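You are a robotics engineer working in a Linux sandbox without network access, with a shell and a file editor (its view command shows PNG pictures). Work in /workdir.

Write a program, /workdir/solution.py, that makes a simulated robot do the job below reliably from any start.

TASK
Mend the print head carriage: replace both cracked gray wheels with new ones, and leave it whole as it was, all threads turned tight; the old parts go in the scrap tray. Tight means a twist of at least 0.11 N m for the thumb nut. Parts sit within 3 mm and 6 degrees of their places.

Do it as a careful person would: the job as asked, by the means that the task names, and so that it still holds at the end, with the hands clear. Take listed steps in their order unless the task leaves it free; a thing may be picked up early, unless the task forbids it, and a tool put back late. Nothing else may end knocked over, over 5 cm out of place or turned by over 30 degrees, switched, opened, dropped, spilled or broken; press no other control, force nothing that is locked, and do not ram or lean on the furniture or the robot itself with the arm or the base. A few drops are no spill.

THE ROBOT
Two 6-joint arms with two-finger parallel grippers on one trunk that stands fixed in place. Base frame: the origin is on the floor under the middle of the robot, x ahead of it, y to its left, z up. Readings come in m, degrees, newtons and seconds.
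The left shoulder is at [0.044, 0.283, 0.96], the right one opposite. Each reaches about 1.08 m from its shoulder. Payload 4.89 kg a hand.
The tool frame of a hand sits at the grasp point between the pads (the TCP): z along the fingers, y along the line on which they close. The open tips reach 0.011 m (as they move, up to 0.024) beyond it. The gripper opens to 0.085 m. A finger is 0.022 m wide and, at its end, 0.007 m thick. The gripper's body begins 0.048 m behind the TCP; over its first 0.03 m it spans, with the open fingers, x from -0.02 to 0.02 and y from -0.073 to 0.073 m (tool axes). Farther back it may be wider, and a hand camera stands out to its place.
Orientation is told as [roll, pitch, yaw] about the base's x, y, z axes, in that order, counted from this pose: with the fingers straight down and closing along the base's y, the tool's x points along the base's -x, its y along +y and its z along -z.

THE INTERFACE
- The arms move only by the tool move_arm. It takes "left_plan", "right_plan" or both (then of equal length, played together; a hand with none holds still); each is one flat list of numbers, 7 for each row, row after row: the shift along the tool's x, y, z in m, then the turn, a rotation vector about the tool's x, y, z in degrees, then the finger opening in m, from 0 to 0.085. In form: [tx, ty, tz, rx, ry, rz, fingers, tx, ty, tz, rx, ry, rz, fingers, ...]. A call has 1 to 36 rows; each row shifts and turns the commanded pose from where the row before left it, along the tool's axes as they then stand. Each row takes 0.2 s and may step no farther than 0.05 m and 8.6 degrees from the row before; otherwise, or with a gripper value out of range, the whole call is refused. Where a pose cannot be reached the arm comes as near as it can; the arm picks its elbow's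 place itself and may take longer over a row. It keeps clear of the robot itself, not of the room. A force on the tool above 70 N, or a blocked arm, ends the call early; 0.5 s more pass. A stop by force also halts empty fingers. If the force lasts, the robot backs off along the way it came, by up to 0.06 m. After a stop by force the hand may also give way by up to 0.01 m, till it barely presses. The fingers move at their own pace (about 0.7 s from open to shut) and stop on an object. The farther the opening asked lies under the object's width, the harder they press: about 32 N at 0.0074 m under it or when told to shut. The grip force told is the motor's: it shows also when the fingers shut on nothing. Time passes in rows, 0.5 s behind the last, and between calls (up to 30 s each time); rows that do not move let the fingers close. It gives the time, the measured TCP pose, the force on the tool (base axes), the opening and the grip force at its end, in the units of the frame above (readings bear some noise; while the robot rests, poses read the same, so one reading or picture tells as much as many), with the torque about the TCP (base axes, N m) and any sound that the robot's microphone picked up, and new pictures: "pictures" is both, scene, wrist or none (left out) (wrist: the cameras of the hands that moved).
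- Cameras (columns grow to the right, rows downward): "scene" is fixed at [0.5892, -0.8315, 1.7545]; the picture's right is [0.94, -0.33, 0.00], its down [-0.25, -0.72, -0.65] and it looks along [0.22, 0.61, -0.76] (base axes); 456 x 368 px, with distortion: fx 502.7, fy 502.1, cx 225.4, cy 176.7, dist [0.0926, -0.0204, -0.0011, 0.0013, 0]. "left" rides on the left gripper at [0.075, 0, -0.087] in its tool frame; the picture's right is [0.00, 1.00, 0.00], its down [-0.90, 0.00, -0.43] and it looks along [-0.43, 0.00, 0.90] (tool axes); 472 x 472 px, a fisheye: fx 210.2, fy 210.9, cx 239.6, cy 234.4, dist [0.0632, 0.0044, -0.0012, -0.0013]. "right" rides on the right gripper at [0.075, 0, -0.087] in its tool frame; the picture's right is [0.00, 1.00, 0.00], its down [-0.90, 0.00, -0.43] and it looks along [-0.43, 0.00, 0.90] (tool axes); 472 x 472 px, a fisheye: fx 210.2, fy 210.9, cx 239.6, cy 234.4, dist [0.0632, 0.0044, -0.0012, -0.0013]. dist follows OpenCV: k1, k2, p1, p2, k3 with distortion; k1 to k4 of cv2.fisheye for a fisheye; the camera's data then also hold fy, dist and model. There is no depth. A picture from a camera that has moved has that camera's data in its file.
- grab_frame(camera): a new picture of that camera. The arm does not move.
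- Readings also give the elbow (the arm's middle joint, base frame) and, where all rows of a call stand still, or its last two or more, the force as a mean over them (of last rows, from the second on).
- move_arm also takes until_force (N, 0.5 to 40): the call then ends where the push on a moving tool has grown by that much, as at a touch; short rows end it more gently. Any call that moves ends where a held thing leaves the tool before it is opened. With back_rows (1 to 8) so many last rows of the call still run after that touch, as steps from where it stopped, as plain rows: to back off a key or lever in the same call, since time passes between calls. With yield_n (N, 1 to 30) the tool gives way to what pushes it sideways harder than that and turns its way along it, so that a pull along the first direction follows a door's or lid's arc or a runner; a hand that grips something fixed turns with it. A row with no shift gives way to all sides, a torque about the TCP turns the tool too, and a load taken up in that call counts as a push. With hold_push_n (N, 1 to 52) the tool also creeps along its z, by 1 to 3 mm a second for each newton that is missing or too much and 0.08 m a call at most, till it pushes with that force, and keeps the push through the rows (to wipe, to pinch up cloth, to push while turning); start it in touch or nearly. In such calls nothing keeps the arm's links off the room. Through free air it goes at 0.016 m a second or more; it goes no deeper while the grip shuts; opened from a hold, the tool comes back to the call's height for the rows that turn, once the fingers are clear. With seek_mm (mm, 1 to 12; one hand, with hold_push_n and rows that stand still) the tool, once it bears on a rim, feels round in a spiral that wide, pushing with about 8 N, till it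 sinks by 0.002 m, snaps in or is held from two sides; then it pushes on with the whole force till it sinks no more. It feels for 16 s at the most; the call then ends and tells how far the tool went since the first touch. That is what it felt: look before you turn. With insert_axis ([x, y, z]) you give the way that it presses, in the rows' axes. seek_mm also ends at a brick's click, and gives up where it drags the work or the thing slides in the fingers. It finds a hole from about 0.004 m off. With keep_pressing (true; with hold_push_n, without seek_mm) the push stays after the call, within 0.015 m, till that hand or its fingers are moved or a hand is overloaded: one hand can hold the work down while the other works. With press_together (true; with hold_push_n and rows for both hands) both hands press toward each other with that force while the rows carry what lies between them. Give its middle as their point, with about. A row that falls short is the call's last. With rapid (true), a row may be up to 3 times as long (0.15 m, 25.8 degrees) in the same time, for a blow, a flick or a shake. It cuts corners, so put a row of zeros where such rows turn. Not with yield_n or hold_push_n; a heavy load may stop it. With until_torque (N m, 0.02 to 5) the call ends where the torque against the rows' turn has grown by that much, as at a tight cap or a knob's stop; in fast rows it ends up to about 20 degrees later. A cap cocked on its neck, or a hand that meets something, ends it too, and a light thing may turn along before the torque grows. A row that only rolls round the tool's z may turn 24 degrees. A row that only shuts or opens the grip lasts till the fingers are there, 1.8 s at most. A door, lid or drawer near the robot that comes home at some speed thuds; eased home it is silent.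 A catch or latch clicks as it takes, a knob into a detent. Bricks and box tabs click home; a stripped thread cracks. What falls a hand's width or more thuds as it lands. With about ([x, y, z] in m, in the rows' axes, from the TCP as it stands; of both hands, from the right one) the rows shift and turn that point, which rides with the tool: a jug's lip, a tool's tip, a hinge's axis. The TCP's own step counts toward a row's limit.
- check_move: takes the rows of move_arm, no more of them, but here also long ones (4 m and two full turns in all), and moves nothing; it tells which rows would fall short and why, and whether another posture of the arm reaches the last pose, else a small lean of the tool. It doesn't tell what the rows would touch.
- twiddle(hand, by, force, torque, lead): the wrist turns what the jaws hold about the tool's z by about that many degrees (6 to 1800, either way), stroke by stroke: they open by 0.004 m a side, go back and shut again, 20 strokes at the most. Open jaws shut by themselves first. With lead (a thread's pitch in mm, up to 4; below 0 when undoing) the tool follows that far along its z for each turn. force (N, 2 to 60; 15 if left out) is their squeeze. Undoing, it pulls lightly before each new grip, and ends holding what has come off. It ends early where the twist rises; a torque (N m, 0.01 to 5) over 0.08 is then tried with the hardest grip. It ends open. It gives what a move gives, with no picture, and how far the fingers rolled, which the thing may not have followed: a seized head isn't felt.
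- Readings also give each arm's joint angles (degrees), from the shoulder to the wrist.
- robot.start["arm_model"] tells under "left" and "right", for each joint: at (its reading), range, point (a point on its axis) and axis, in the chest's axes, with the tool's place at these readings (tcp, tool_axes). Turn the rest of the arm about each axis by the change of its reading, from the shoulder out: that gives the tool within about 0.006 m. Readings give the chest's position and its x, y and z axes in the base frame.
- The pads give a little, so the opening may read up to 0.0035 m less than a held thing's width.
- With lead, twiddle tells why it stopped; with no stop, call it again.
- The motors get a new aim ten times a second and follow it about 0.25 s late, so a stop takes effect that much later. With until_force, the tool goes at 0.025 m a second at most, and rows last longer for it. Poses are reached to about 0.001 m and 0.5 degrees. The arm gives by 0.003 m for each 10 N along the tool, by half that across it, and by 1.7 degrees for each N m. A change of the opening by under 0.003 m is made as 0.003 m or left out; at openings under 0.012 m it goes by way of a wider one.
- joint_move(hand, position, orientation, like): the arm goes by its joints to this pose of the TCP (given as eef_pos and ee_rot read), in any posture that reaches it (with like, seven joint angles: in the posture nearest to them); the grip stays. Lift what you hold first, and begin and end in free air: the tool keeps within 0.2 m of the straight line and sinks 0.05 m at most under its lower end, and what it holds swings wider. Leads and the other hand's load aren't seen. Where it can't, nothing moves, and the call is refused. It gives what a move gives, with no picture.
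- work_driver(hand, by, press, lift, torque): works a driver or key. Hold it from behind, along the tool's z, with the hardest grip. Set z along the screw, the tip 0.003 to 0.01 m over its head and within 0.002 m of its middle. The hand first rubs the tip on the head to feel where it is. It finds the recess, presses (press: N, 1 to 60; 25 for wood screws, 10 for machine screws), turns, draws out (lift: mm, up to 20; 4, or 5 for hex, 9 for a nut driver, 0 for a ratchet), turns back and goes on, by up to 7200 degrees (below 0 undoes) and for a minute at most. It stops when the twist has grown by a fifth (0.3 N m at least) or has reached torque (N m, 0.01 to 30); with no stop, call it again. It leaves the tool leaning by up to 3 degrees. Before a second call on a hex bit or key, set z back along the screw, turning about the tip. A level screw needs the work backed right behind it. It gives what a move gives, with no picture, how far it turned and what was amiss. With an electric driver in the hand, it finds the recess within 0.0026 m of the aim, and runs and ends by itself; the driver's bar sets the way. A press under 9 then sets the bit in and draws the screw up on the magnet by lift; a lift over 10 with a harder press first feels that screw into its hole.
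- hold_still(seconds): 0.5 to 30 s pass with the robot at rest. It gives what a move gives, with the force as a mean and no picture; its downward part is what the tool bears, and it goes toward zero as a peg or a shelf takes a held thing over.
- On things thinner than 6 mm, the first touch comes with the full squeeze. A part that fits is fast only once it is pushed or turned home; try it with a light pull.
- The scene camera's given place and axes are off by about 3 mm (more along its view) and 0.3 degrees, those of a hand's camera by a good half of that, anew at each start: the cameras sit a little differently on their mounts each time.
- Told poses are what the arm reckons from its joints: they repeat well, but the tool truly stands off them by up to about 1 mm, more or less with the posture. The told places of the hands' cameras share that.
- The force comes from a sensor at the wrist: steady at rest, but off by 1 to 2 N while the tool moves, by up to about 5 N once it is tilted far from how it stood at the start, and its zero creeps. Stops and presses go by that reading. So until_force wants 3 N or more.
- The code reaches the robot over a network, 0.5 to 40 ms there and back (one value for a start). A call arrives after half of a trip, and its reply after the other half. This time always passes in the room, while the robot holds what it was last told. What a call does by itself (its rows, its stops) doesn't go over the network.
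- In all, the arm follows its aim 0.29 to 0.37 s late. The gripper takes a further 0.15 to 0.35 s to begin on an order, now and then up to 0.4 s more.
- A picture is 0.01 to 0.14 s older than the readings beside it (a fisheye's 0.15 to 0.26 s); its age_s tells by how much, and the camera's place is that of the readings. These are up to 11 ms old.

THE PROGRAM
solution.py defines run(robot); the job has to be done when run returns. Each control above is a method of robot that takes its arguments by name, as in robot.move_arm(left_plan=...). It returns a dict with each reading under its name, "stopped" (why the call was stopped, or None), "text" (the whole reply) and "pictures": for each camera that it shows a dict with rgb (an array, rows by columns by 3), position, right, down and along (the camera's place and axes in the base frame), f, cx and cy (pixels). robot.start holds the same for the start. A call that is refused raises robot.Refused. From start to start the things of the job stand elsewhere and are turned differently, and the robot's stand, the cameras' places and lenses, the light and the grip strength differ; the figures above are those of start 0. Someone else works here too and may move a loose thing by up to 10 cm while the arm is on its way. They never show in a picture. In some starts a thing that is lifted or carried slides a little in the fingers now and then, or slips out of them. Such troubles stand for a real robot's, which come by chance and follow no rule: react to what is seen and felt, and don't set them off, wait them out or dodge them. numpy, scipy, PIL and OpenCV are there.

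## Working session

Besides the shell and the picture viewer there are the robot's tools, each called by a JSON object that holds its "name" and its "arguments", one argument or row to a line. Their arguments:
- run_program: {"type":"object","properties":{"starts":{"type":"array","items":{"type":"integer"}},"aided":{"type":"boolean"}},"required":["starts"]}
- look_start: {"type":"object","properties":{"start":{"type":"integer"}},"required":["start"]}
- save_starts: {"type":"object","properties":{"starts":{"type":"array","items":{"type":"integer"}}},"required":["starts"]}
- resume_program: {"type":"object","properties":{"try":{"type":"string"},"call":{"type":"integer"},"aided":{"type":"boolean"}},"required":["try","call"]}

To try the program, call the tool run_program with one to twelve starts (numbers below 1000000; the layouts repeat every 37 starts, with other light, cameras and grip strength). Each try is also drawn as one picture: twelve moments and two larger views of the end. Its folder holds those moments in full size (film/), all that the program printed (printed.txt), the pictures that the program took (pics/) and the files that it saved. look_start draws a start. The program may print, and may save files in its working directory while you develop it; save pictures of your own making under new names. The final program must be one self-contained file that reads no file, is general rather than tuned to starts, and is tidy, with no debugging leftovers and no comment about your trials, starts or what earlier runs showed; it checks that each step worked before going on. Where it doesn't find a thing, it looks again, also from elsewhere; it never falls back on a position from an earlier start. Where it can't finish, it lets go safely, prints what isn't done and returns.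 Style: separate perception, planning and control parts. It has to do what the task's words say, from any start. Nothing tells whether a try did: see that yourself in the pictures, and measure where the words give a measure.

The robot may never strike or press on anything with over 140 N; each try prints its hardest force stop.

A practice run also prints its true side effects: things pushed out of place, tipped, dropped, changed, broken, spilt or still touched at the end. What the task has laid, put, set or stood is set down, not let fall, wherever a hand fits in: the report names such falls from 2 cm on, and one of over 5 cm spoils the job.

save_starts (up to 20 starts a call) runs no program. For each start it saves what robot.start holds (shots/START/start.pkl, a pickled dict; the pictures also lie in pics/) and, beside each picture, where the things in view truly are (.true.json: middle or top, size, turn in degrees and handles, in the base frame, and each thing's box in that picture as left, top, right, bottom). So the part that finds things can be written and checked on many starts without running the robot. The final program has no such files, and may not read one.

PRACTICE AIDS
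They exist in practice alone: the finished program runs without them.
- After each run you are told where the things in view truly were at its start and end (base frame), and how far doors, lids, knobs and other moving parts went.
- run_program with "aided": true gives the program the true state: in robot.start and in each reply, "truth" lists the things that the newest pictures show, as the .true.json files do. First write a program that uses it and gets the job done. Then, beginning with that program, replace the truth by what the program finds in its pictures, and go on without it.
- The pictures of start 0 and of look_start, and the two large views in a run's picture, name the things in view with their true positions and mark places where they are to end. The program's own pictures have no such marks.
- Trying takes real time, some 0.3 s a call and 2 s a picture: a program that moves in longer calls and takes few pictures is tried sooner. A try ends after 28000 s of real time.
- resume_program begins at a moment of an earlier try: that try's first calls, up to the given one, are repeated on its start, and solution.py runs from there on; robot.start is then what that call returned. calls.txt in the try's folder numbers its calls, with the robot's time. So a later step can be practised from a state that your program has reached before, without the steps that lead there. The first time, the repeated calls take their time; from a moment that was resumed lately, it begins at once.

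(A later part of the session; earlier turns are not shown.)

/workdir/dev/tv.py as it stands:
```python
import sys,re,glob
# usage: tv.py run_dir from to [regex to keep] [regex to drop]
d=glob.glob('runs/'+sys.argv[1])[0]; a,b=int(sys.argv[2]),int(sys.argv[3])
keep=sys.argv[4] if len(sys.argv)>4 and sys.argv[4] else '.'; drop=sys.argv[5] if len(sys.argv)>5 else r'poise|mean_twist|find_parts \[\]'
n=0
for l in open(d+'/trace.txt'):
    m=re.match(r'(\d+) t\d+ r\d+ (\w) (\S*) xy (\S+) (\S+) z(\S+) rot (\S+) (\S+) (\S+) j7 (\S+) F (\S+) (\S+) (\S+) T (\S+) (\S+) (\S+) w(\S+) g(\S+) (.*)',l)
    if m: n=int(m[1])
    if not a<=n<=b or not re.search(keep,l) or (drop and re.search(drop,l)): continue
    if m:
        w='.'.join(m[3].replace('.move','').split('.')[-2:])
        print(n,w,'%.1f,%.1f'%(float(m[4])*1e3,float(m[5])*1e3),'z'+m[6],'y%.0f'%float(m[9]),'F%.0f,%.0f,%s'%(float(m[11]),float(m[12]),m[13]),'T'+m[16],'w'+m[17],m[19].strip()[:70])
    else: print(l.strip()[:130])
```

```bash
cd /workdir; python dev/tv.py 025_start64 395 500 "" "poise" | cut -c1-170; python dev/wd.py 025 | cut -c1-330
```

```text
395 draw_off.weight 869.1,58.8 z21.9 y18 F0,-0,0.7 T0.00 w23.2 
396 take.draw_off 869.1,58.7 z76.4 y18 F-0,0,-0.2 T-0.01 w23.2 
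397 draw_off.weight 869.1,58.8 z76.2 y18 F-0,0,-0.5 T0.00 w23.2 
# spot [780. -65.]
# route [[822.3 -49.6]]
398 set_down.travel 821.4,-49.5 z76.8 y-25 F0,0,-0.2 T0.01 w23.2 
399 set_down.travel 779.5,-64.5 z75.8 y-25 F0,0,0.1 T0.01 w23.2 
400 set_down.descend 780.4,-64.7 z13.2 y-25 F-0,0,0.4 T0.00 w23.2 
401 set_down.touch 780.5,-64.9 z2.7 y-25 F-0,0,1.1 T0.01 w23.2 stopped in row 9 (left hand): TOUCH
402 let_go.jaws 780.5,-64.9 z2.7 y-25 F-0,0,0.5 T0.01 w31.6 
403 set_down.rise 780.6,-65.4 z76.1 y-25 F-0,0,0.2 T0.00 w31.6 
404 rest.rise 780.3,-65.0 z119.8 y-25 F0,0,-0.3 T0.00 w31.6 
405 rest.travel 498.8,549.5 z240.2 y33 F-0,0,0.2 T0.00 w31.6 
406 look_at.travel 797.5,-122.1 z99.3 y-78 F1,-0,0.0 T0.00 w50.5 
# find_parts [(0.7793,-0.0643,0.0) (0.8490,0.0270,0.0)]
408 lower_onto.travel 779.4,-64.0 z76.0 y17 F1,-1,-0.0 T0.00 w44.3 
409 lower_onto.descend 779.7,-64.1 z2.6 y17 F0,-0,0.3 T0.02 w44.3 
410 seize.jaws 779.6,-64.2 z2.9 y17 F1,-0,0.5 T0.01 w23.9 
411 lift.rise 779.2,-64.1 z76.3 y17 F0,0,-0.8 T-0.01 w23.9 
412 look_at.travel 873.8,-55.3 z99.5 y105 F0,-0,-0.5 T-0.01 w23.9 
# find_tray [(0.9430,-0.0891,90.0) 0.9750]
414 set_down.travel 912.0,-69.6 z89.2 y161 F0,-0,0.1 T0.01 w0.0 stopped in row 5 (right hand): the held thing left the tool
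# PRINT Trying again: the cracked wheel slipped out of the fingers
415 rest.rise 912.4,-69.7 z120.0 y161 F0,-1,-0.6 T0.04 w0.0 
416 rest.travel 499.8,-549.9 z242.1 y-34 F0,-0,-0.2 T-0.02 w0.0 
417 look_round.travel 836.1,-26.2 z75.0 y-156 F0,-0,0.2 T-0.01 w85.3 
419 look_round.travel 836.7,-26.0 z76.3 y-66 F0,0,0.2 T0.00 w85.3 
421 look_round.travel 836.6,-26.1 z75.9 y23 F-0,0,0.3 T0.01 w85.3 
423 look_round.travel 836.7,-26.1 z76.0 y114 F0,-0,0.5 T0.01 w85.3 
# find_fallen Lie(cracked wheel 885.2,-84.3 z5.5 bottom 0.0 tilt 0 axis 0) no truth cpu 1
425 look_round.travel 823.9,-47.6 z76.3 y112 F0,0,0.4 T0.01 w85.3 
427 look_round.travel 824.5,-46.6 z76.4 y22 F0,0,0.1 T0.00 w85.3 
429 look_round.travel 823.9,-47.4 z75.1 y-68 F0,0,0.6 T0.01 w85.3 
431 look_round.travel 824.5,-46.6 z76.2 y-158 F0,-0,0.5 T-0.01 w85.3 
# find_fallen Lie(cracked wheel 885.3,-84.4 z5.5 bottom 0.0 tilt 0 axis 0) no truth cpu 1
# spot [775. 255.]
433 lower_onto.travel 891.6,-85.4 z76.8 y171 F1,-1,0.8 T0.07 w44.3 
434 lower_onto.descend 892.0,-85.4 z18.1 y171 F2,-1,2.6 T0.10 w44.3 stopped in row 15 (left hand): TOUCH
435 lower_onto.descend 892.0,-85.5 z18.0 y171 F1,-1,2.1 T0.08 w44.3 stopped in row 3 (left hand): TOUCH
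# PRINT Trying again: something is in the way of the hand
436 let_go.jaws 891.9,-85.4 z17.9 y172 F2,-1,1.1 T0.07 w52.4 
437 clear_hand.rise 891.4,-85.8 z75.8 y171 F2,-1,0.7 T0.09 w52.4 
438 look_round.travel 824.2,-47.6 z75.5 y-158 F0,0,-0.1 T0.00 w85.3 
440 look_round.travel 824.0,-46.4 z76.3 y-68 F0,-0,0.2 T0.00 w85.3 
442 look_round.travel 824.0,-47.3 z76.4 y22 F0,-0,-0.2 T0.00 w85.3 
444 look_round.travel 824.4,-47.3 z76.0 y112 F-0,-0,0.3 T0.02 w85.3 
# find_fallen Lie(cracked wheel 885.2,-84.5 z5.5 bottom 0.0 tilt 0 axis 0) no truth cpu 1
# spot [775. 255.]
446 lower_onto.travel 890.3,-88.8 z75.9 y142 F1,-1,0.8 T0.03 w44.3 
447 lower_onto.descend 891.1,-89.1 z22.3 y141 F0,-1,2.3 T0.07 w44.3 stopped in row 14 (left hand): TOUCH
448 lower_onto.descend 891.0,-89.0 z22.3 y141 F1,-1,2.2 T0.04 w44.3 stopped in row 3 (left hand): TOUCH
# PRINT Trying again: something is in the way of the hand
449 let_go.jaws 890.9,-89.0 z22.1 y141 F1,-1,1.3 T0.04 w52.4 
450 clear_hand.rise 890.5,-88.9 z75.5 y141 F1,-1,0.3 T0.05 w52.4 
451 look_at.travel 805.2,-69.3 z100.6 y-114 F0,-0,-0.0 T-0.02 w49.3 
# find_tray [(0.9410,-0.0891,90.0) 0.8750]
# count_scrapped 0
454 look_round.travel 824.5,-46.6 z75.9 y-158 F0,-0,0.3 T0.01 w85.3 
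456 look_round.travel 823.9,-47.4 z75.6 y-68 F0,-0,0.4 T0.00 w85.3 
458 look_round.travel 823.9,-47.3 z76.1 y22 F0,-0,0.2 T0.02 w85.3 
460 look_round.travel 824.0,-47.4 z76.6 y112 F0,-0,0.2 T-0.01 w85.3 
# find_fallen Lie(cracked wheel 885.2,-84.5 z5.5 bottom 0.0 tilt 0 axis 0) no truth cpu 1
# spot [775. 255.]
462 lower_onto.travel 890.4,-89.2 z76.1 y142 F1,-1,0.9 T0.04 w44.3 
463 lower_onto.descend 890.9,-88.8 z22.0 y141 F1,-1,2.1 T0.05 w44.3 stopped in row 14 (left hand): TOUCH
464 lower_onto.descend 890.3,-88.4 z21.9 y141 F1,-1,2.2 T0.04 w44.3 stopped in row 3 (left hand): TOUCH
# PRINT Trying again: something is in the way of the hand
465 let_go.jaws 890.3,-88.4 z21.9 y141 F1,-1,1.0 T0.05 w52.4 
466 clear_hand.rise 890.6,-87.8 z75.3 y142 F1,-1,0.5 T0.06 w52.4 
467 look_at.travel 857.2,19.7 z101.0 y72 F0,-0,0.0 T0.00 w49.6 
# find_tray [(0.9410,-0.0881,90.0) 0.8250]
# count_scrapped 0
470 look_round.travel 823.7,-47.4 z75.6 y112 F0,-0,0.1 T0.01 w85.3 
472 look_round.travel 824.6,-46.7 z75.9 y22 F0,0,0.3 T-0.01 w85.3 
474 look_round.travel 823.6,-47.3 z76.3 y-68 F0,-0,0.2 T-0.02 w85.3 
476 look_round.travel 823.8,-47.0 z76.1 y-158 F0,-0,0.2 T0.02 w85.3 
# find_fallen Lie(cracked wheel 885.3,-84.3 z5.5 bottom 0.0 tilt 0 axis 0) no truth cpu 1
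# spot [775. 255.]
478 lower_onto.travel 892.8,-84.8 z75.9 y171 F2,-1,0.7 T0.06 w44.0 
479 lower_onto.descend 892.7,-85.5 z18.1 y171 F2,-1,1.5 T0.07 w44.0 stopped in row 15 (left hand): TOUCH
480 lower_onto.descend 892.6,-85.5 z18.1 y171 F1,-1,2.0 T0.09 w44.0 stopped in row 3 (left hand): TOUCH
# PRINT Trying again: something is in the way of the hand
481 let_go.jaws 892.4,-85.5 z17.9 y172 F2,-1,1.1 T0.09 w52.1 
482 clear_hand.rise 892.5,-85.5 z75.9 y171 F1,-1,-0.1 T0.06 w52.1 
483 look_at.travel 856.7,20.6 z100.0 y72 F0,-0,0.4 T0.00 w49.3 
# find_tray [(0.9420,-0.0881,90.0) 0.9250]
# count_scrapped 0
486 look_round.travel 824.1,-46.9 z75.8 y112 F0,0,0.3 T0.01 w85.3 
488 look_round.travel 824.1,-46.9 z75.7 y22 F0,0,0.3 T-0.01 w85.3 
490 look_round.travel 824.4,-46.9 z76.8 y-68 F0,-0,0.0 T-0.01 w85.3 
492 look_round.travel 824.1,-47.0 z75.8 y-158 F-0,0,0.2 T0.01 w85.3 
# find_fallen Lie(cracked wheel 885.2,-84.3 z5.5 bottom 0.0 tilt 0 axis 0) no truth cpu 1
# spot [775. 255.]
494 lower_onto.travel 892.1,-85.8 z76.1 y171 F2,-1,0.8 T0.06 w44.0 
495 lower_onto.descend 892.0,-86.0 z17.9 y171 F1,-1,1.9 T0.08 w44.0 stopped in row 15 (left hand): TOUCH
496 lower_onto.descend 891.9,-86.0 z17.8 y171 F1,-1,2.0 T0.08 w44.0 stopped in row 3 (left hand): TOUCH
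# PRINT Trying again: something is in the way of the hand
497 let_go.jaws 891.9,-86.1 z17.7 y171 F1,-1,1.0 T0.08 w52.1 
498 clear_hand.rise 892.0,-85.9 z75.9 y171 F2,-1,0.0 T0.08 w52.1 
499 rest.rise 891.8,-85.7 z120.8 y171 F1,-1,0.6 T0.07 w52.1 
500 rest.travel 500.0,549.3 z241.1 y33 F0,-0,0.2 T0.01 w52.1 
# PRINT Not done: put a cracked wheel in the scrap tray; put a cracked wheel in the scrap tray; put on a new wheel; put on a new w
025_start24 re r861 n5 d1.8 dz-0.3 F8 w10-10 | re r880 n5 d2.0 dz-0.5 F8 w10-11 | re r833 n5 d1.9 dz-0.3 F9 w11-11
025_start29 re r839 n5 d1.7 dz-0.4 F7 w10-10 | re r784 n5 d2.2 dz-0.4 F9 w10-10 | re r823 n5 d1.5 dz-0.4 F9 w10-10
025_start30 re r671 n5 d1.2 dz0.0 F8 w10-10 | re r678 n5 d2.5 dz-0.6 F7 w4-10 | re r637 n5 d1.3 dz-0.2 F7 w10-10
025_start33 re r813 n5 d2.6 dz-0.5 F8 w10-10 | re r785 n5 d1.9 dz-0.3 F8 w10-10 | re r769 n5 d1.4 dz-0.2 F10 w9-11
025_start34 re r766 n5 d2.7 dz-0.3 F8 w10-11 | re r726 n5 d2.2 dz-0.3 F9 w7-11 | re r722 n5 d1.3 dz-0.3 F9 w10-10
025_start41 re r883 n5 d2.0 dz-0.3 F7 w10-10 | re r875 n5 d1.6 dz-0.3 F7 w10-10 | re r840 n5 d1.8 dz-0.7 F9 w10-16
025_start48 re r699 n5 d1.6 dz-0.3 F10 w10-10 | re r756 n5 d1.9 dz-0.1 F8 w10-11 | re r734 n5 d1.7 dz-0.3 F9 w10-10
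025_start55 re r867 n5 d0.9 dz-0.3 F6 w9-10 | re r853 n5 d2.0 dz-1.1 F8 w8-17 | re r824 n5 d2.4 dz-0.3 F8 w10-11
025_start60 re r866 n5 d1.5 dz-0.4 F7 w10-10 | re r835 n5 d2.1 dz-0.5 F8 w10-10 | re r820 n5 d1.3 dz-0.4 F9 w10-10
025_start64 re r883 n5 d1.8 dz-0.3 F7 w10-10 | re r830 n1 d1.1 dz-0.3 F9 w9-9 FALSE | re r832 n4 d1.6 dz-0.4 F8 w8-11 FALSE | re r834 n5 d1.1 dz-0.4 F9 w9-11 | re r878 n5 d1.7 dz-0.3 F7 w10-10
025_start72 re r870 n5 d1.6 dz-0.8 F6 w7-12 | re r884 n5 d1.8 dz-0.4 F6 w9-10 | re r838 n5 d1.7 dz-0.3 F7 w10-10
025_start73 re r808 n5 d2.0 dz-0.2 F8 w10-10 | re r794 n5 d2.3 dz-0.3 F8 w8-11 | re r766 n5 d1.6 dz-0.3 F8 w10-10
```

```bash
cd /workdir; ls; wc -l src/*.py; cat build.sh; cat src/a_head.py
```

```text
build.sh
dev
mk.sh
pics
runs
shots
solution.py
src
start0
  208 src/a_head.py
  188 src/b_see.py
  291 src/c_find.py
  214 src/d_plan.py
  212 src/e_arm.py
  633 src/f_job.py
 1746 total
#!/bin/sh
cd /workdir && cat src/a_head.py src/b_see.py src/c_find.py src/d_plan.py src/e_arm.py src/f_job.py "$@" > solution.py && python3 -c "import solution" && wc -l solution.py
"""Mend the print head carriage: swap its two cracked wheels for new ones."""
import itertools
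import math
import random
from dataclasses import dataclass

import cv2
import numpy as np
from scipy import ndimage, optimize
from scipy.sparse import csgraph
from scipy.spatial import KDTree
from scipy.spatial.transform import Rotation

# ======================================================================================
# The parts. Lengths in m, angles in degrees, heights above the table.
# ======================================================================================

TABLE = 0.74
UP = np.array([0.0, 0.0, 1.0])

BASE_SIZE = np.array([0.100, 0.086])
BASE_TOP = 0.0095
STUDS = np.array([[0.028, 0.0203], [-0.028, 0.0203], [0.0, -0.0203]])  # in the carriage's frame
STUD_TOP = 0.058
BLOCK = np.array([0.0, 0.010])  # the grip block on the front plate, in the carriage's frame
NUT_TIGHT, NUT_FREE = 0.056, 0.0606  # a nut's top when it is down, and when it is off its thread
TIGHT, LOOSE = 0.16, 0.07  # N m as felt on a nut; tight is the 0.11 asked, plus a margin
TRAY_INSIDE = np.array([0.100, 0.075])
TRAY_FLOOR = 0.004


def turned(yaw):
    """The 2 x 2 matrix of a turn by yaw."""
    c, s = math.cos(math.radians(yaw)), math.sin(math.radians(yaw))
    return np.array([[c, -s], [s, c]])


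def toward(angle):
    return turned(angle)[:, 0]


def wrap(angle, period=360.0):
    return (angle + period / 2) % period - period / 2


def bearing(vector):
    return math.degrees(math.atan2(vector[1], vector[0]))


def distance(a, b):
    return float(np.hypot(a[0] - b[0], a[1] - b[1]))


def at_height(xy, height):
    """Points in the base frame, this high above the table."""
    xy = np.asarray(xy, float)
    return np.concatenate([xy, np.full(xy.shape[:-1] + (1,), TABLE + height)], -1)


@dataclass
class Pose:
    """Where a thing stands on the table."""
    xy: np.ndarray
    yaw: float = 0.0

    def point(self, local):
        return self.xy + np.asarray(local) @ turned(self.yaw).T

    def points(self, local):
        return np.column_stack([self.point(local[:, :2]), TABLE + local[:, 2]])

    def local(self, xy):
        return (xy - self.xy) @ turned(self.yaw)


def cylinder(radius, bottom, top, centre=(0.0, 0.0)):
    """A convex solid is the hull of its points."""
    ring = np.array([centre + radius * toward(a) for a in np.arange(0, 360, 7.5)])
    return np.vstack([np.insert(ring, 2, z, axis=1) for z in (bottom, top)])


def box(centre, size, bottom, top):
    return np.array([[centre[0] + a * size[0], centre[1] + b * size[1], z]
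                     for a in (-0.5, 0.5) for b in (-0.5, 0.5) for z in (bottom, top)])


def fill_hull(image, places, value):
    """Paint the convex hull of these (row, column) places."""
    cv2.fillConvexPoly(image, cv2.convexHull(np.round(16 * places[:, ::-1]).astype(np.int32)), value, shift=4)


def slab(length, width, corner, profile):
    """A slab with round corners and a profile of (inset, height) pairs."""
    points = []
    for inset, z in profile:
        for k, (sx, sy) in enumerate([(1, 1), (-1, 1), (-1, -1), (1, -1)]):
            for a in np.linspace(0, np.pi / 2, 7) + k * np.pi / 2:
                points.append([sx * (length / 2 - corner) + (corner - inset) * math.cos(a),
                               sy * (width / 2 - corner) + (corner - inset) * math.sin(a), z])
    return np.array(points)


@dataclass(frozen=True, eq=False)
class Kind:
    name: str
    width: float  # across the grip
    radius: float  # of the room it takes up on the table
    hold: float  # how far above its underside the finger tips take it
    middle: float  # how far above its underside the middle of its grip lies
    seat: float  # where its underside comes to rest on a stud
    solids: list  # its convex pieces, the one to be gripped first


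NUT = Kind("thumb nut", 0.025, 0.013, 0.0025, 0.0075, 0.049,
           [cylinder(0.01255, 0.003, 0.012), cylinder(0.0075, 0, 0.003)])
PLATE = Kind("front plate", 0.014, 0.039, 0.007, 0.011, 0.041,
             [box((0, 0), (0.014, 0.024), 0.003, 0.019),
              np.vstack([cylinder(0.0085, 0, 0.003, stud - BLOCK)[::3] for stud in STUDS])])
SPACER = Kind("spacer", 0.012, 0.006, 0.002, 0.0055, 0.030, [cylinder(0.006, 0, 0.011)])
OLD_WHEEL, NEW_WHEEL = (
    Kind(name, 0.024, 0.012, 0.002, 0.0055, 0.019,
         [np.vstack([cylinder(0.012, 0.0025, 0.0085), cylinder(0.009, 0, 0.011)])])
    for name in ("cracked wheel", "new wheel"))


BASE_SOLID = slab(*BASE_SIZE, 0.0102, [(0.002, 0), (0, 0.002), (0, 0.0085), (0.001, BASE_TOP)])
NUT_SOLIDS = [cylinder(0.01255, 0.047, NUT_TIGHT, stud) for stud in STUDS]
LUGS = [box((x, -0.031), (0.012, 0.014), BASE_TOP, 0.018) for x in (-0.042, 0.042)]
POSTS = ([cylinder(0.0025, 0.019, STUD_TOP, stud) for stud in STUDS]
         + [cylinder(0.006, BASE_TOP, 0.019, stud) for stud in STUDS]
         + [kind.solids[0] + [*STUDS[2], kind.seat] for kind in (NEW_WHEEL, SPACER)])
TRAY_SOLIDS = ([box((0, 0), TRAY_INSIDE, 0, TRAY_FLOOR)]
               + [box((x, 0), (0.005, 0.085), 0, 0.022) for x in (-0.0525, 0.0525)]
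               + [box((0, y), (0.110, 0.005), 0, 0.022) for y in (-0.04, 0.04)])


@dataclass(frozen=True, eq=False)
class Station:
    """A place on the carriage at which the hand works, in the carriage's frame."""
    spot: np.ndarray
    closing: float  # the fingers clear the grip block when they close within 30 degrees of this
    camera: float  # from this side the hand's camera sees the most of the base


AT_STUDS = [Station(STUDS[0], 106, 196), Station(STUDS[1], 74, -16), Station(STUDS[2], 0, 90)]
AT_BLOCK = Station(BLOCK, 0, 270)


@dataclass(eq=False)
class Part:
    kind: Kind
    station: Station
    pose: Pose = None  # where it was last known to lie; None while it is on the carriage
    top: float = NUT_TIGHT  # of a nut on its stud, as last felt
    fallen: bool = False  # it may be anywhere, and any way up

    @property
    def seat(self):
        """Where its underside is while it is on the carriage."""
        return max(self.top, NUT_TIGHT) - 0.012 if self.kind is NUT else self.kind.seat

    def lose(self, xy):
        self.pose, self.fallen = Pose(xy), True


@dataclass
class Lie:
    """How a part lies: the middle of its grip in the base frame, and its axes."""
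    kind: Kind
    centre: np.ndarray
    axes: np.ndarray

    @classmethod
    def tilted(cls, kind, centre, tilt, yaw):
        return cls(kind, centre, Rotation.from_euler("yz", [tilt, yaw], degrees=True).as_matrix())

    @classmethod
    def standing(cls, kind, pose, floor=0.0):
        return cls.tilted(kind, at_height(pose.xy, floor + kind.middle), 0, pose.yaw)

    @property
    def pose(self):
        return Pose(self.centre[:2], bearing(self.axes[:, 0]))

    @property
    def solids(self):
        return [self.centre + (solid - self.kind.middle * UP) @ self.axes.T for solid in self.kind.solids]

    @property
    def bottom(self):
        return min(solid[:, 2].min() for solid in self.solids) - TABLE

    @property
    def tilt(self):
        """0 upright, 90 on its side, 180 upside down."""
        return abs(wrap(math.degrees(math.acos(np.clip(self.axes[2, 2], -1, 1))), self.period))

    @property
    def on_side(self):
        return 30 < self.tilt < 150

    @property
    def period(self):
        """Wheels and spacers are alike on both faces."""
        return 360 if self.kind in (NUT, PLATE) else 180

    def moved(self, shift, turn=(0.0, 0.0, 0.0)):
        return Lie(self.kind, self.centre + shift, Rotation.from_rotvec(turn).as_matrix() @ self.axes)
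```

```bash
cd /workdir; cat src/f_job.py | head -520
```

```text
class Job:
    """The steps of the repair. Each raises Missed unless it has seen or felt that it worked."""

    def __init__(self, robot):
        self.arms = [Arm(robot, "left"), Arm(robot, "right")]
        self.arm, self.main, self.helper = self.arms[0], None, None
        self.nuts = [Part(NUT, station) for station in AT_STUDS]
        self.plate = Part(PLATE, AT_BLOCK)
        self.spacers, self.old_wheels, self.new_wheels = (
            [Part(kind, station) for station in AT_STUDS[:2]] for kind in (SPACER, OLD_WHEEL, NEW_WHEEL))
        self.parts = self.nuts + [self.plate] + self.spacers + self.old_wheels + self.new_wheels
        self.carriage = self.home = self.tray = self.ground = None
        self.bias = np.zeros(2)  # from the carriage's base to where light and shadow show it
        self.offset = np.zeros(2)  # from where a stud is seen to where the hand feels it
        self.gain = 1.0  # how far the next touch corrects that offset
        self.contact = None  # the hand's last touch on a stud: station, place, directions felt
        self.bad_spots = []
        self.scrapped = 0
        self.attempt = 0

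    def steps(self):
        yield "find the carriage, the tray and the new wheels", self.survey, ()
        yield "measure the carriage", self.measure, ()
        yield "bring the carriage within reach", self.bring_within_reach, ()
        yield "feel where the nuts are", self.gauge, ()
        for part in self.nuts + [self.plate] + self.spacers:
            yield f"take off a {part.kind.name}", self.remove, (part,)
        for part in self.old_wheels:
            yield "put a cracked wheel in the scrap tray", self.scrap, (part,)
        for part in self.new_wheels + self.spacers + [self.plate]:
            yield f"put on a {part.kind.name}", self.fit, (part,)
        for part in self.nuts:
            yield "screw on a thumb nut", self.screw_on, (part,)
        for part in self.nuts:
            yield "keep the carriage within reach", self.bring_within_reach, ()
            yield "tighten a thumb nut", self.tighten, (part,)
        yield "set the carriage back in its place", self.put_back, ()

    def carry_out(self, step, arguments):
        for self.attempt in range(6):
            try:
                self.clear_hand()
                step(*arguments)
                return True
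            except Missed as reason:
                print(f"Trying again: {reason}")
        return False

    def clear_hand(self):
        """After a miss: lay down what is held, let go of anything else and rise."""
        arm = self.arm
        if arm.load and arm.height < CARRY - 0.003 and outside_of(self.carriage, BASE_SIZE, arm.xy) == 0:
            self.draw_off()
        if arm.load:
            self.lay_aside(arm.load.part)
        if arm.height < CARRY - 0.003:
            arm.let_go()
            arm.rise()

    def withdraw(self):
        try:
            self.clear_hand()
        except Missed:
            if self.arm.load:
                self.arm.touch(self.arm.load.hold)
            self.arm.let_go()
        self.arm.rest()

    def use(self, arm):
        if arm is not self.arm:
            self.arm.rest()
            self.arm = arm

    # ---- Finding things --------------------------------------------------------------

    def survey(self):
        views, side = [], (-1) ** self.attempt
        for arm, places in zip(self.arms[::-1], ([-0.25, -0.05], [0.55, 0.37, 0.17])):
            self.use(arm)
            views += [arm.look_at(np.array([0.78, y]), 0.2, side * arm.reach.sign) for y in places]
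        self.carriage, self.tray = (
            max((find(view, view.place, 0.3) for view in views), key=lambda found: found[1])[0]
            for find in (find_carriage, find_tray))
        if self.carriage is None or self.tray is None:
            raise Missed("the carriage or the tray is not to be seen")
        self.ground = Ground(*table_top(views), self.carriage, self.tray)
        wheels = [pose for pose in find_new_wheels(views) if self.is_loose(pose)]
        if len(wheels) < 2:
            raise Missed("the new wheels are not to be seen")
        for part, pose in zip(self.new_wheels, wheels):
            part.pose = pose
        studs = self.carriage.point(STUDS)
        self.main, self.helper = sorted(self.arms, key=lambda arm: arm.reach.radius(studs).max())

    def is_loose(self, pose):
        """Whether a part seen there lies on the table itself."""
        return (self.ground.bears(pose.xy) and outside_of(self.carriage, BASE_SIZE, pose.xy) > 0.003
                and outside_of(self.tray, TRAY_INSIDE, pose.xy) > 0.005)

    def taken(self, but=None):
        return [(part.pose.xy, part.kind.radius) for part in self.parts if part.pose and part is not but]

    def scene(self, but):
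        return Scene(self.ground, self.carriage, self.tray, [part for part in self.parts if part is not but])

    def arm_for(self, xy):
        if self.main.reach.lean(xy) <= 24:
            return self.main
        return min(self.arms, key=lambda arm: arm.reach.radius(xy))

    def track(self, name, find, near):
        """Look for a thing where it is expected, then from higher up and along the table."""
        side = (1 if self.arm.yaw > self.arm.reach.heading(self.arm.xy) else -1) * (-1) ** self.attempt
        for _ in range(3):
            pose = find(self.arm.look_at(near, 0.1, side), near)
            if pose and distance(pose.xy, near) < 0.03:
                return pose
            for aside in (0.0, -0.15, 0.15, -0.3, 0.3):
                if pose is None:
                    side = -side
                    place = np.array([near[0], np.clip(near[1] + aside, -0.45, 0.75)])
                    pose = find(self.arm.look_at(place, 0.18, side), place)
            if pose is None:
                break
            near = pose.xy
        raise Missed(f"the {name} is not to be seen")

    def locate(self, part, arm=None):
        """Find a part that stands on the table, near where it was."""
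        def find(view, near):
            poses = [pose for pose in find_parts(view, part.kind, near, 0.2)
                     if self.is_loose(pose) and distance(pose.xy, part.pose.xy) < 0.13
                     and all(distance(pose.xy, xy) > radius + 0.004 for xy, radius in self.taken(part))]
            return min(poses, key=lambda pose: distance(pose.xy, near), default=None)

        self.use(arm or self.arm_for(part.pose.xy))
        part.pose = self.track(part.kind.name, find, part.pose.xy)
        return Lie.standing(part.kind, part.pose)

    def inspect(self, part, near):
        """Look at a place from all sides. How the part lies there or thereabouts, or None."""
        for _ in range(3):
            self.use(self.arm_for(near))
            views = self.arm.look_round(near)
            pose, share = max((fit_base(view, self.seen_base()) for view in views), key=lambda fit: fit[1])
            if share > 0.45:
                self.carriage, self.contact = Pose(pose.xy - self.bias, pose.yaw), None
            lie = find_fallen(views, part.kind, self.scene(part), near)
            if lie is None or distance(lie.centre, near) < 0.03:
                return lie
            near = lie.centre[:2]
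        return None

    def search(self, part):
        """Find a fallen part. None if it is back on its stud."""
        stud = self.carriage.point(part.station.spot)
        lie = self.inspect(part, part.pose.xy)
        if lie is None and distance(part.pose.xy, stud) < 0.02 and self.attempt % 2:
            return None  # there it would not stand out from the stack
        for y in sorted((-0.35, -0.1, 0.15, 0.4, 0.65), key=lambda y: abs(y - part.pose.xy[1])):
            if lie is None:
                place = np.array([0.82, y])
                self.use(self.arm_for(place))
                views = [self.arm.look_at(place, 0.18, side) for side in (1, -1)]
                points = spot_fallen(views, part.kind, self.scene(part), place, 0.3)
                lie = next(filter(None, (self.inspect(part, point[:2]) for point in points)), None)
        if lie is None:
            raise Missed(f"the {part.kind.name} is not to be seen")
        part.pose = lie.pose
        return None if distance(lie.centre, stud) < 0.004 and lie.bottom < STUD_TOP - 0.003 else lie

    def locate_tray(self):
        self.tray = self.track("tray", lambda view, near: find_tray(view, near, 0.2)[0], self.tray.xy)

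    def locate_carriage(self):
        last = self.carriage
        self.carriage = self.track(
            "carriage", lambda view, near: find_carriage(view, near, 0.2, last.yaw)[0], last.xy)
        self.contact = None

    def measure(self):
        """Walk the camera round the carriage: that fixes both its pose and the camera's mount."""
        self.use(self.main)
        self.locate_carriage()
        arm, views = self.arm, []
        for turn, height in ((0, 0.13), (135, CARRY), (45, CARRY), (-45, CARRY), (-135, CARRY)):
            place = arm.reach.clamp(self.carriage.xy, height)
            arm.travel(place, arm.reach.heading(place) + turn + 10 * self.attempt - 10, height)
            views.append(arm.look())
        pose, mount, bias, share = calibrate(views, self.carriage)
        if share < 0.55:
            raise Missed("the views of the carriage do not agree")
        self.carriage, self.home, arm.mount, self.bias = pose, pose, mount, bias

    def gauge(self):
        """Set the arm's own reckoning right: a grip on each nut tells how far it is off sideways,
        and a tight nut's top is at a known height."""
        for nut in self.nuts:
            self.grip_on_stud(nut, higher=0.004)
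            self.arm.let_go()
        top = self.touch_nut(self.nuts[2], 0)
        if abs(top - NUT_TIGHT) > 0.003:
            raise Missed("the thumb nut is not felt where it is seen")
        self.arm.level += top - NUT_TIGHT

    def seen_base(self):
        return Pose(self.carriage.xy + self.bias, self.carriage.yaw)

    def glance(self):
        """The carriage's pose as seen from here, and the share of its outline that agrees."""
        pose, share = fit_base(self.arm.look(), self.seen_base())
        return Pose(pose.xy - self.bias, pose.yaw), share

    def stands_unmoved(self):
        pose, share = self.glance()
        return share > 0.25 and distance(pose.xy, self.carriage.xy) < 0.004

    def sight(self, station):
        """Hover over a station and measure the carriage afresh. Where the hand is to go for it."""
        arm = self.arm
        for _ in range(3):
            place = arm.reach.clamp(self.carriage.point(station.spot))
            arm.travel(place, arm.reach.yaw_like(place, self.carriage.yaw + station.camera + 180))
            pose, share = self.glance()
            if share > 0.45:
                self.carriage = pose
                self.learn_offset()
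                xy = pose.point(station.spot) + self.offset
                if arm.reach.radius(xy) > arm.reach.limit() + 0.01:
                    raise Missed("the carriage stands too far out")
                return xy
            opening = arm.opening
            self.locate_carriage()
            arm.opening = opening
        raise Missed("the carriage cannot be measured")

    def learn_offset(self):
        """The light carriage gives way to the hand, so it now shows where the hand really was."""
        if self.contact:
            (station, xy, directions), self.contact = self.contact, None
            for direction in map(toward, directions):
                miss = (xy - self.carriage.point(station.spot) - self.offset) @ direction
                if abs(miss) < 0.003:
                    self.offset = self.offset + self.gain * miss * direction
            self.gain = max(0.4, self.gain - 0.1)

    def grip_yaw(self, station):
        return self.arm.reach.yaw_like(self.carriage.point(station.spot),
                                       self.carriage.yaw + station.closing - 90, 180)

    # ---- Loose parts -----------------------------------------------------------------

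    def leaning_yaw(self, xy, lean):
        """The camera goes on the side away from the card, or on top of a leaning hand."""
        reach = self.arm.reach
        side = 1 if self.arm.yaw > reach.heading(self.arm.xy) else -1
        return reach.heading(xy) + (165 * side if lean else 0)

    def carry(self, part, hold=None):
        """Note that the part is in the fingers."""
        turn = (part.pose or self.carriage).yaw - self.arm.yaw
        self.arm.load = Load(part, self.scene(part), part.kind.hold if hold is None else hold, turn)

    def seize(self, part, hold=None):
        """Shut the fingers on a part, whichever way it lies between them."""
        self.arm.jaws(0.0)
        if self.arm.width < 0.008:
            raise Missed(f"the fingers missed the {part.kind.name}")
        self.carry(part, hold)

    def lower_onto(self, part, yaw, lean=0.0):
        """Bring open fingers down round a part on the table."""
        ahead = -min(0.007, 0.0004 * lean) * toward(yaw)
        self.arm.ready(0.044)
        self.arm.travel(part.pose.xy + ahead, yaw, lean=lean)
        self.arm.descend(part.kind.hold + corner_drop(lean))

    def lift(self, part, lean):
        """Take a part off the table, only to carry it."""
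        if lean == math.inf:
            raise Missed(f"the {part.kind.name} lies out of reach")
        self.lower_onto(part, self.leaning_yaw(part.pose.xy, lean), lean)
        self.seize(part)
        self.arm.rise()

    def pluck(self, part, lie):
        """Take a part from among other things, only to carry it."""
        arm, scene = self.arm, self.scene(part)
        grip = scene.grip_for(lie)
        if grip is None:
            raise Missed(f"the fingers cannot get at the {part.kind.name}")
        arm.ready(grip.opening)
        arm.travel(grip.xy, arm.reach.yaw_like(grip.xy, grip.yaw, 180))
        arm.poise(grip.xy, CARRY - 0.006, arm.yaw)
        if arm.touch(grip.height, beyond=0.0) and arm.height > lie.centre[2] - TABLE + 0.003:
            raise Missed(f"something is in the way of the {part.kind.name}")
        self.seize(part, arm.height - lie.bottom)
        arm.move(arm.xy + scene.way_out(lie, grip), arm.height + 0.002, pace=0.003)
        self.draw_off()

    def relay(self, part, lie, spot):
        """Move a part to a better spot. One that is on its side gets its top face toward the robot."""
        arm = self.arm
        lean = max(arm.reach.lean(part.pose.xy), arm.reach.lean(spot))
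        if lean:
            self.lift(part, lean)
            self.set_down(part, spot)
        else:
            self.pluck(part, lie)
            turn = arm.reach.heading(spot) + 180 - bearing(lie.axes[:, 2]) if lie.on_side else 0
            self.set_down(part, spot, yaw=arm.reach.yaw_like(spot, arm.yaw + turn, lie.period))

    def tip_over(self, part, lie):
        """Take a part with the hand leaning one way and set it down with the hand leaning the other
        way. The side that faced the robot ends on top."""
        arm, lean = self.arm, 35
        yaw, height = arm.reach.heading(part.pose.xy), corner_drop(lean) + 0.001
        below = height - (lie.centre[2] - TABLE)
        past = (0.0025 + below * math.cos(math.radians(lean))) / math.sin(math.radians(lean))
        arm.ready(part.kind.width + 0.014)
        arm.travel(part.pose.xy + max(0.0, past) * toward(yaw), yaw, lean=-lean)
        arm.descend(height)
        self.seize(part)
        self.set_down(part, part.pose.xy, lean=45)

    def make_ready(self, part):
        """See to it that a loose part stands upright, with room round it, near the main arm."""
        part.fallen |= self.attempt > 1
        for _ in range(8):
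            lie = self.search(part) if part.fallen else self.locate(part)
            if lie is None:
                part.pose, part.fallen, part.top = None, False, NUT_FREE
                return
            arm, xy, upright = self.arm, part.pose.xy, lie.tilt < 30
            if upright and not self.main.reach.lean(xy) and self.scene(part).is_roomy(lie):
                part.fallen = False
                return
            if part.kind is PLATE and not upright:
                raise Missed("the front plate has tipped over")
            spot = self.spot_for(part, arm is self.helper, not upright)
            askew = wrap(bearing(-lie.axes[:, 2]) - arm.reach.heading(xy), lie.period) if lie.on_side else 0
            if not upright and arm is self.main and distance(xy, spot) < 0.02 and abs(askew) < 25:
                self.tip_over(part, lie)
            else:
                self.relay(part, lie, spot)
        raise Missed(f"the {part.kind.name} does not come to stand upright")

    def pick_up(self, part):
        """Take a part off the table with two grips at right angles, which centre it in the hand."""
        self.use(self.main)
        arm, kind, xy = self.arm, part.kind, part.pose.xy
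        middle = arm.reach.heading(xy)
        if kind is PLATE:
            last = arm.reach.yaw_like(xy, part.pose.yaw + self.grip_yaw(AT_BLOCK) - self.carriage.yaw)
        else:
            last = middle + 45
        turn = math.copysign(90, last - middle)
        self.lower_onto(part, last - turn)
        opening = arm.opening
        if not arm.grip(0.024 if kind is PLATE else kind.width):
            raise Missed(f"the fingers missed the {kind.name}")
        arm.jaws(opening)
        arm.play(arm.rolls(-turn) + arm.still())
        if not arm.grip(kind.width):
            raise Missed(f"the fingers missed the {kind.name}")
        self.carry(part)
        arm.rise()

    def spot_for(self, part, hand_over=False, to_tip=False):
        """A free place for a part. The best one that both arms get to is kept for handing over."""
        def best(*needs):
            return self.ground.free_spot(part, self.main.reach, self.carriage, self.tray, taken, *needs)

        taken = self.taken(part) + [(xy, 0.0) for xy in self.bad_spots]
        spot = best(self.helper.reach)
        if not hand_over:
            taken += [] if spot is None or to_tip else [(spot, 0.012)]
            spot = best(None, to_tip)
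        if spot is None:
            raise Missed(f"there is no room for the {part.kind.name}")
        return spot

    def set_down(self, part, xy, floor=0.0, yaw=None, lean=0.0):
        """Let go of the held part once it is felt to stand on the floor expected there."""
        arm, load = self.arm, self.arm.load
        lean = max(lean, arm.lean, arm.reach.lean(xy))
        if lean == math.inf:
            raise Missed(f"the place for the {part.kind.name} is out of reach")
        arm.travel(xy, self.leaning_yaw(xy, lean) if yaw is None else yaw, lean=lean)
        self.bad_spots.append(xy)
        height = floor + load.hold + corner_drop(lean)
        arm.descend(height + 0.012)
        felt = arm.touch(height, 0.004 + load.hold)
        if felt is None or felt > height + 0.009:
            raise Missed(f"the {part.kind.name} does not stand there")
        self.bad_spots.pop()
        part.pose = Pose(arm.xy, arm.yaw + load.turn)
        arm.let_go()
        arm.rise()

    def lay_aside(self, part, hand_over=False):
        self.set_down(part, self.spot_for(part, hand_over or self.arm is self.helper))

    # ---- Parts on the studs ----------------------------------------------------------

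    def grip_on_stud(self, part, turn=0.0, higher=0.0):
        arm, kind = self.arm, part.kind
        arm.ready(kind.width + 0.008)
        xy = self.sight(part.station)
        arm.poise(xy, 0.066, self.grip_yaw(part.station) + turn)
        arm.descend(part.seat + kind.hold + higher)
        if not arm.grip(kind.width):
            part.lose(xy)
            raise Missed(f"the {kind.name} is not on its stud")
        self.contact = part.station, arm.xy, [arm.yaw + 90]

    def draw_off(self):
        """Lift the held part clear of the studs. If the carriage comes too, set it down again."""
        arm, part = self.arm, self.arm.load.part
        height, unloaded = arm.height, arm.weight()
        arm.move(arm.xy, CARRY, pace=0.004, still=0)
        if arm.weight() - unloaded > 1.2 and not self.stands_unmoved():
            arm.move(arm.xy, height, pace=0.003)
            part.pose = None
            arm.let_go()
            raise Missed(f"the {part.kind.name} takes the carriage with it")

    def take(self, part):
        """Get a part into the main hand, wherever it is."""
        if part.pose:
            self.make_ready(part)
        if part.pose:
            self.pick_up(part)
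            return
        self.use(self.main)
        if part.kind is NUT:
            self.unscrew(part)
        self.grip_on_stud(part)
        self.carry(part)
        self.draw_off()

    def remove(self, part):
        if part.pose:
            self.make_ready(part)
        if part.pose is None:
            self.take(part)
            self.lay_aside(part)

    def scrap(self, part):
        def is_in_tray():
            self.locate_tray()
            return count_scrapped(self.arm.look(), self.tray) > self.scrapped

        self.use(self.main)
        if part.fallen and self.attempt < 3 or not is_in_tray():
            self.bring_to_tray(part)
            if not is_in_tray():
                part.fallen = True
                raise Missed("the cracked wheel is not in the tray")
        self.scrapped += 1

    def bring_to_tray(self, part):
        self.take(part)
        far_side = self.tray.xy + [0.015, 0]
        if self.main.reach.lean(far_side) > max(18, self.helper.reach.lean(far_side)):
            self.lay_aside(part, hand_over=True)
            self.locate(part, self.helper)
            self.lift(part, self.helper.reach.lean(part.pose.xy))
        self.locate_tray()
        outward = toward(self.arm.reach.heading(self.tray.xy))
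        self.set_down(part, self.tray.xy + (0.016, -0.012)[self.scrapped] * outward, TRAY_FLOOR)

    def fit(self, part):
        self.take(part)
        arm, kind = self.arm, part.kind
        xy = self.sight(part.station)
        seated = kind.seat + kind.hold
        arm.poise(xy, STUD_TOP + 0.005 + kind.hold, self.grip_yaw(part.station))
        felt = arm.touch(seated)
        if felt is not None and felt > seated + 0.004:
            arm.seek()
            felt = arm.touch(seated)
        if felt is None and self.stands_unmoved():  # the part has slid up in the fingers
            felt = seated
        if felt is None or felt > seated + 0.004 or distance(arm.xy, xy) > 0.004:
            raise Missed(f"the {kind.name} does not go down on its stud")
        self.contact = part.station, arm.xy, [0, 90]
        part.pose, part.top = None, NUT_FREE
        arm.let_go()
        arm.rise()

    # ---- The nuts --------------------------------------------------------------------

    def touch_nut(self, nut, sense):
        """Set the finger tips on a nut's top, either side of the stud, with the wrist wound up for
        a stroke clockwise (sense 1) or back (-1). The height of that top."""
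        arm = self.arm
        arm.ready(0.010)
        xy = self.sight(nut.station)
        arm.poise(xy, NUT_FREE + 0.004, arm.reach.heading(xy) + STROKE / 2 * sense)
        top = arm.touch(NUT_TIGHT)
        if top is None:
            nut.lose(xy)
            raise Missed("the thumb nut is not on its stud")
        return top

    def spin(self, nut, sense):
        """Run a slack nut along its thread with a light push, till it is down or rises no more."""
        arm, push = self.arm, 0.002 + 0.0005 * min(self.attempt, 2)
        tops = [self.touch_nut(nut, sense)]
        arm.move(arm.xy, tops[0] + 0.003)
        while True:
            down = arm.height - tops[-1] + push + (0.0004 if sense > 0 else -0.0002)
            arm.play([arm.row(down)] + arm.rolls(STROKE * sense) + arm.still())
            nut.top = arm.height
            tops.append(nut.top)
            if sense > 0:
                done = nut.top < NUT_TIGHT + 0.0003
```

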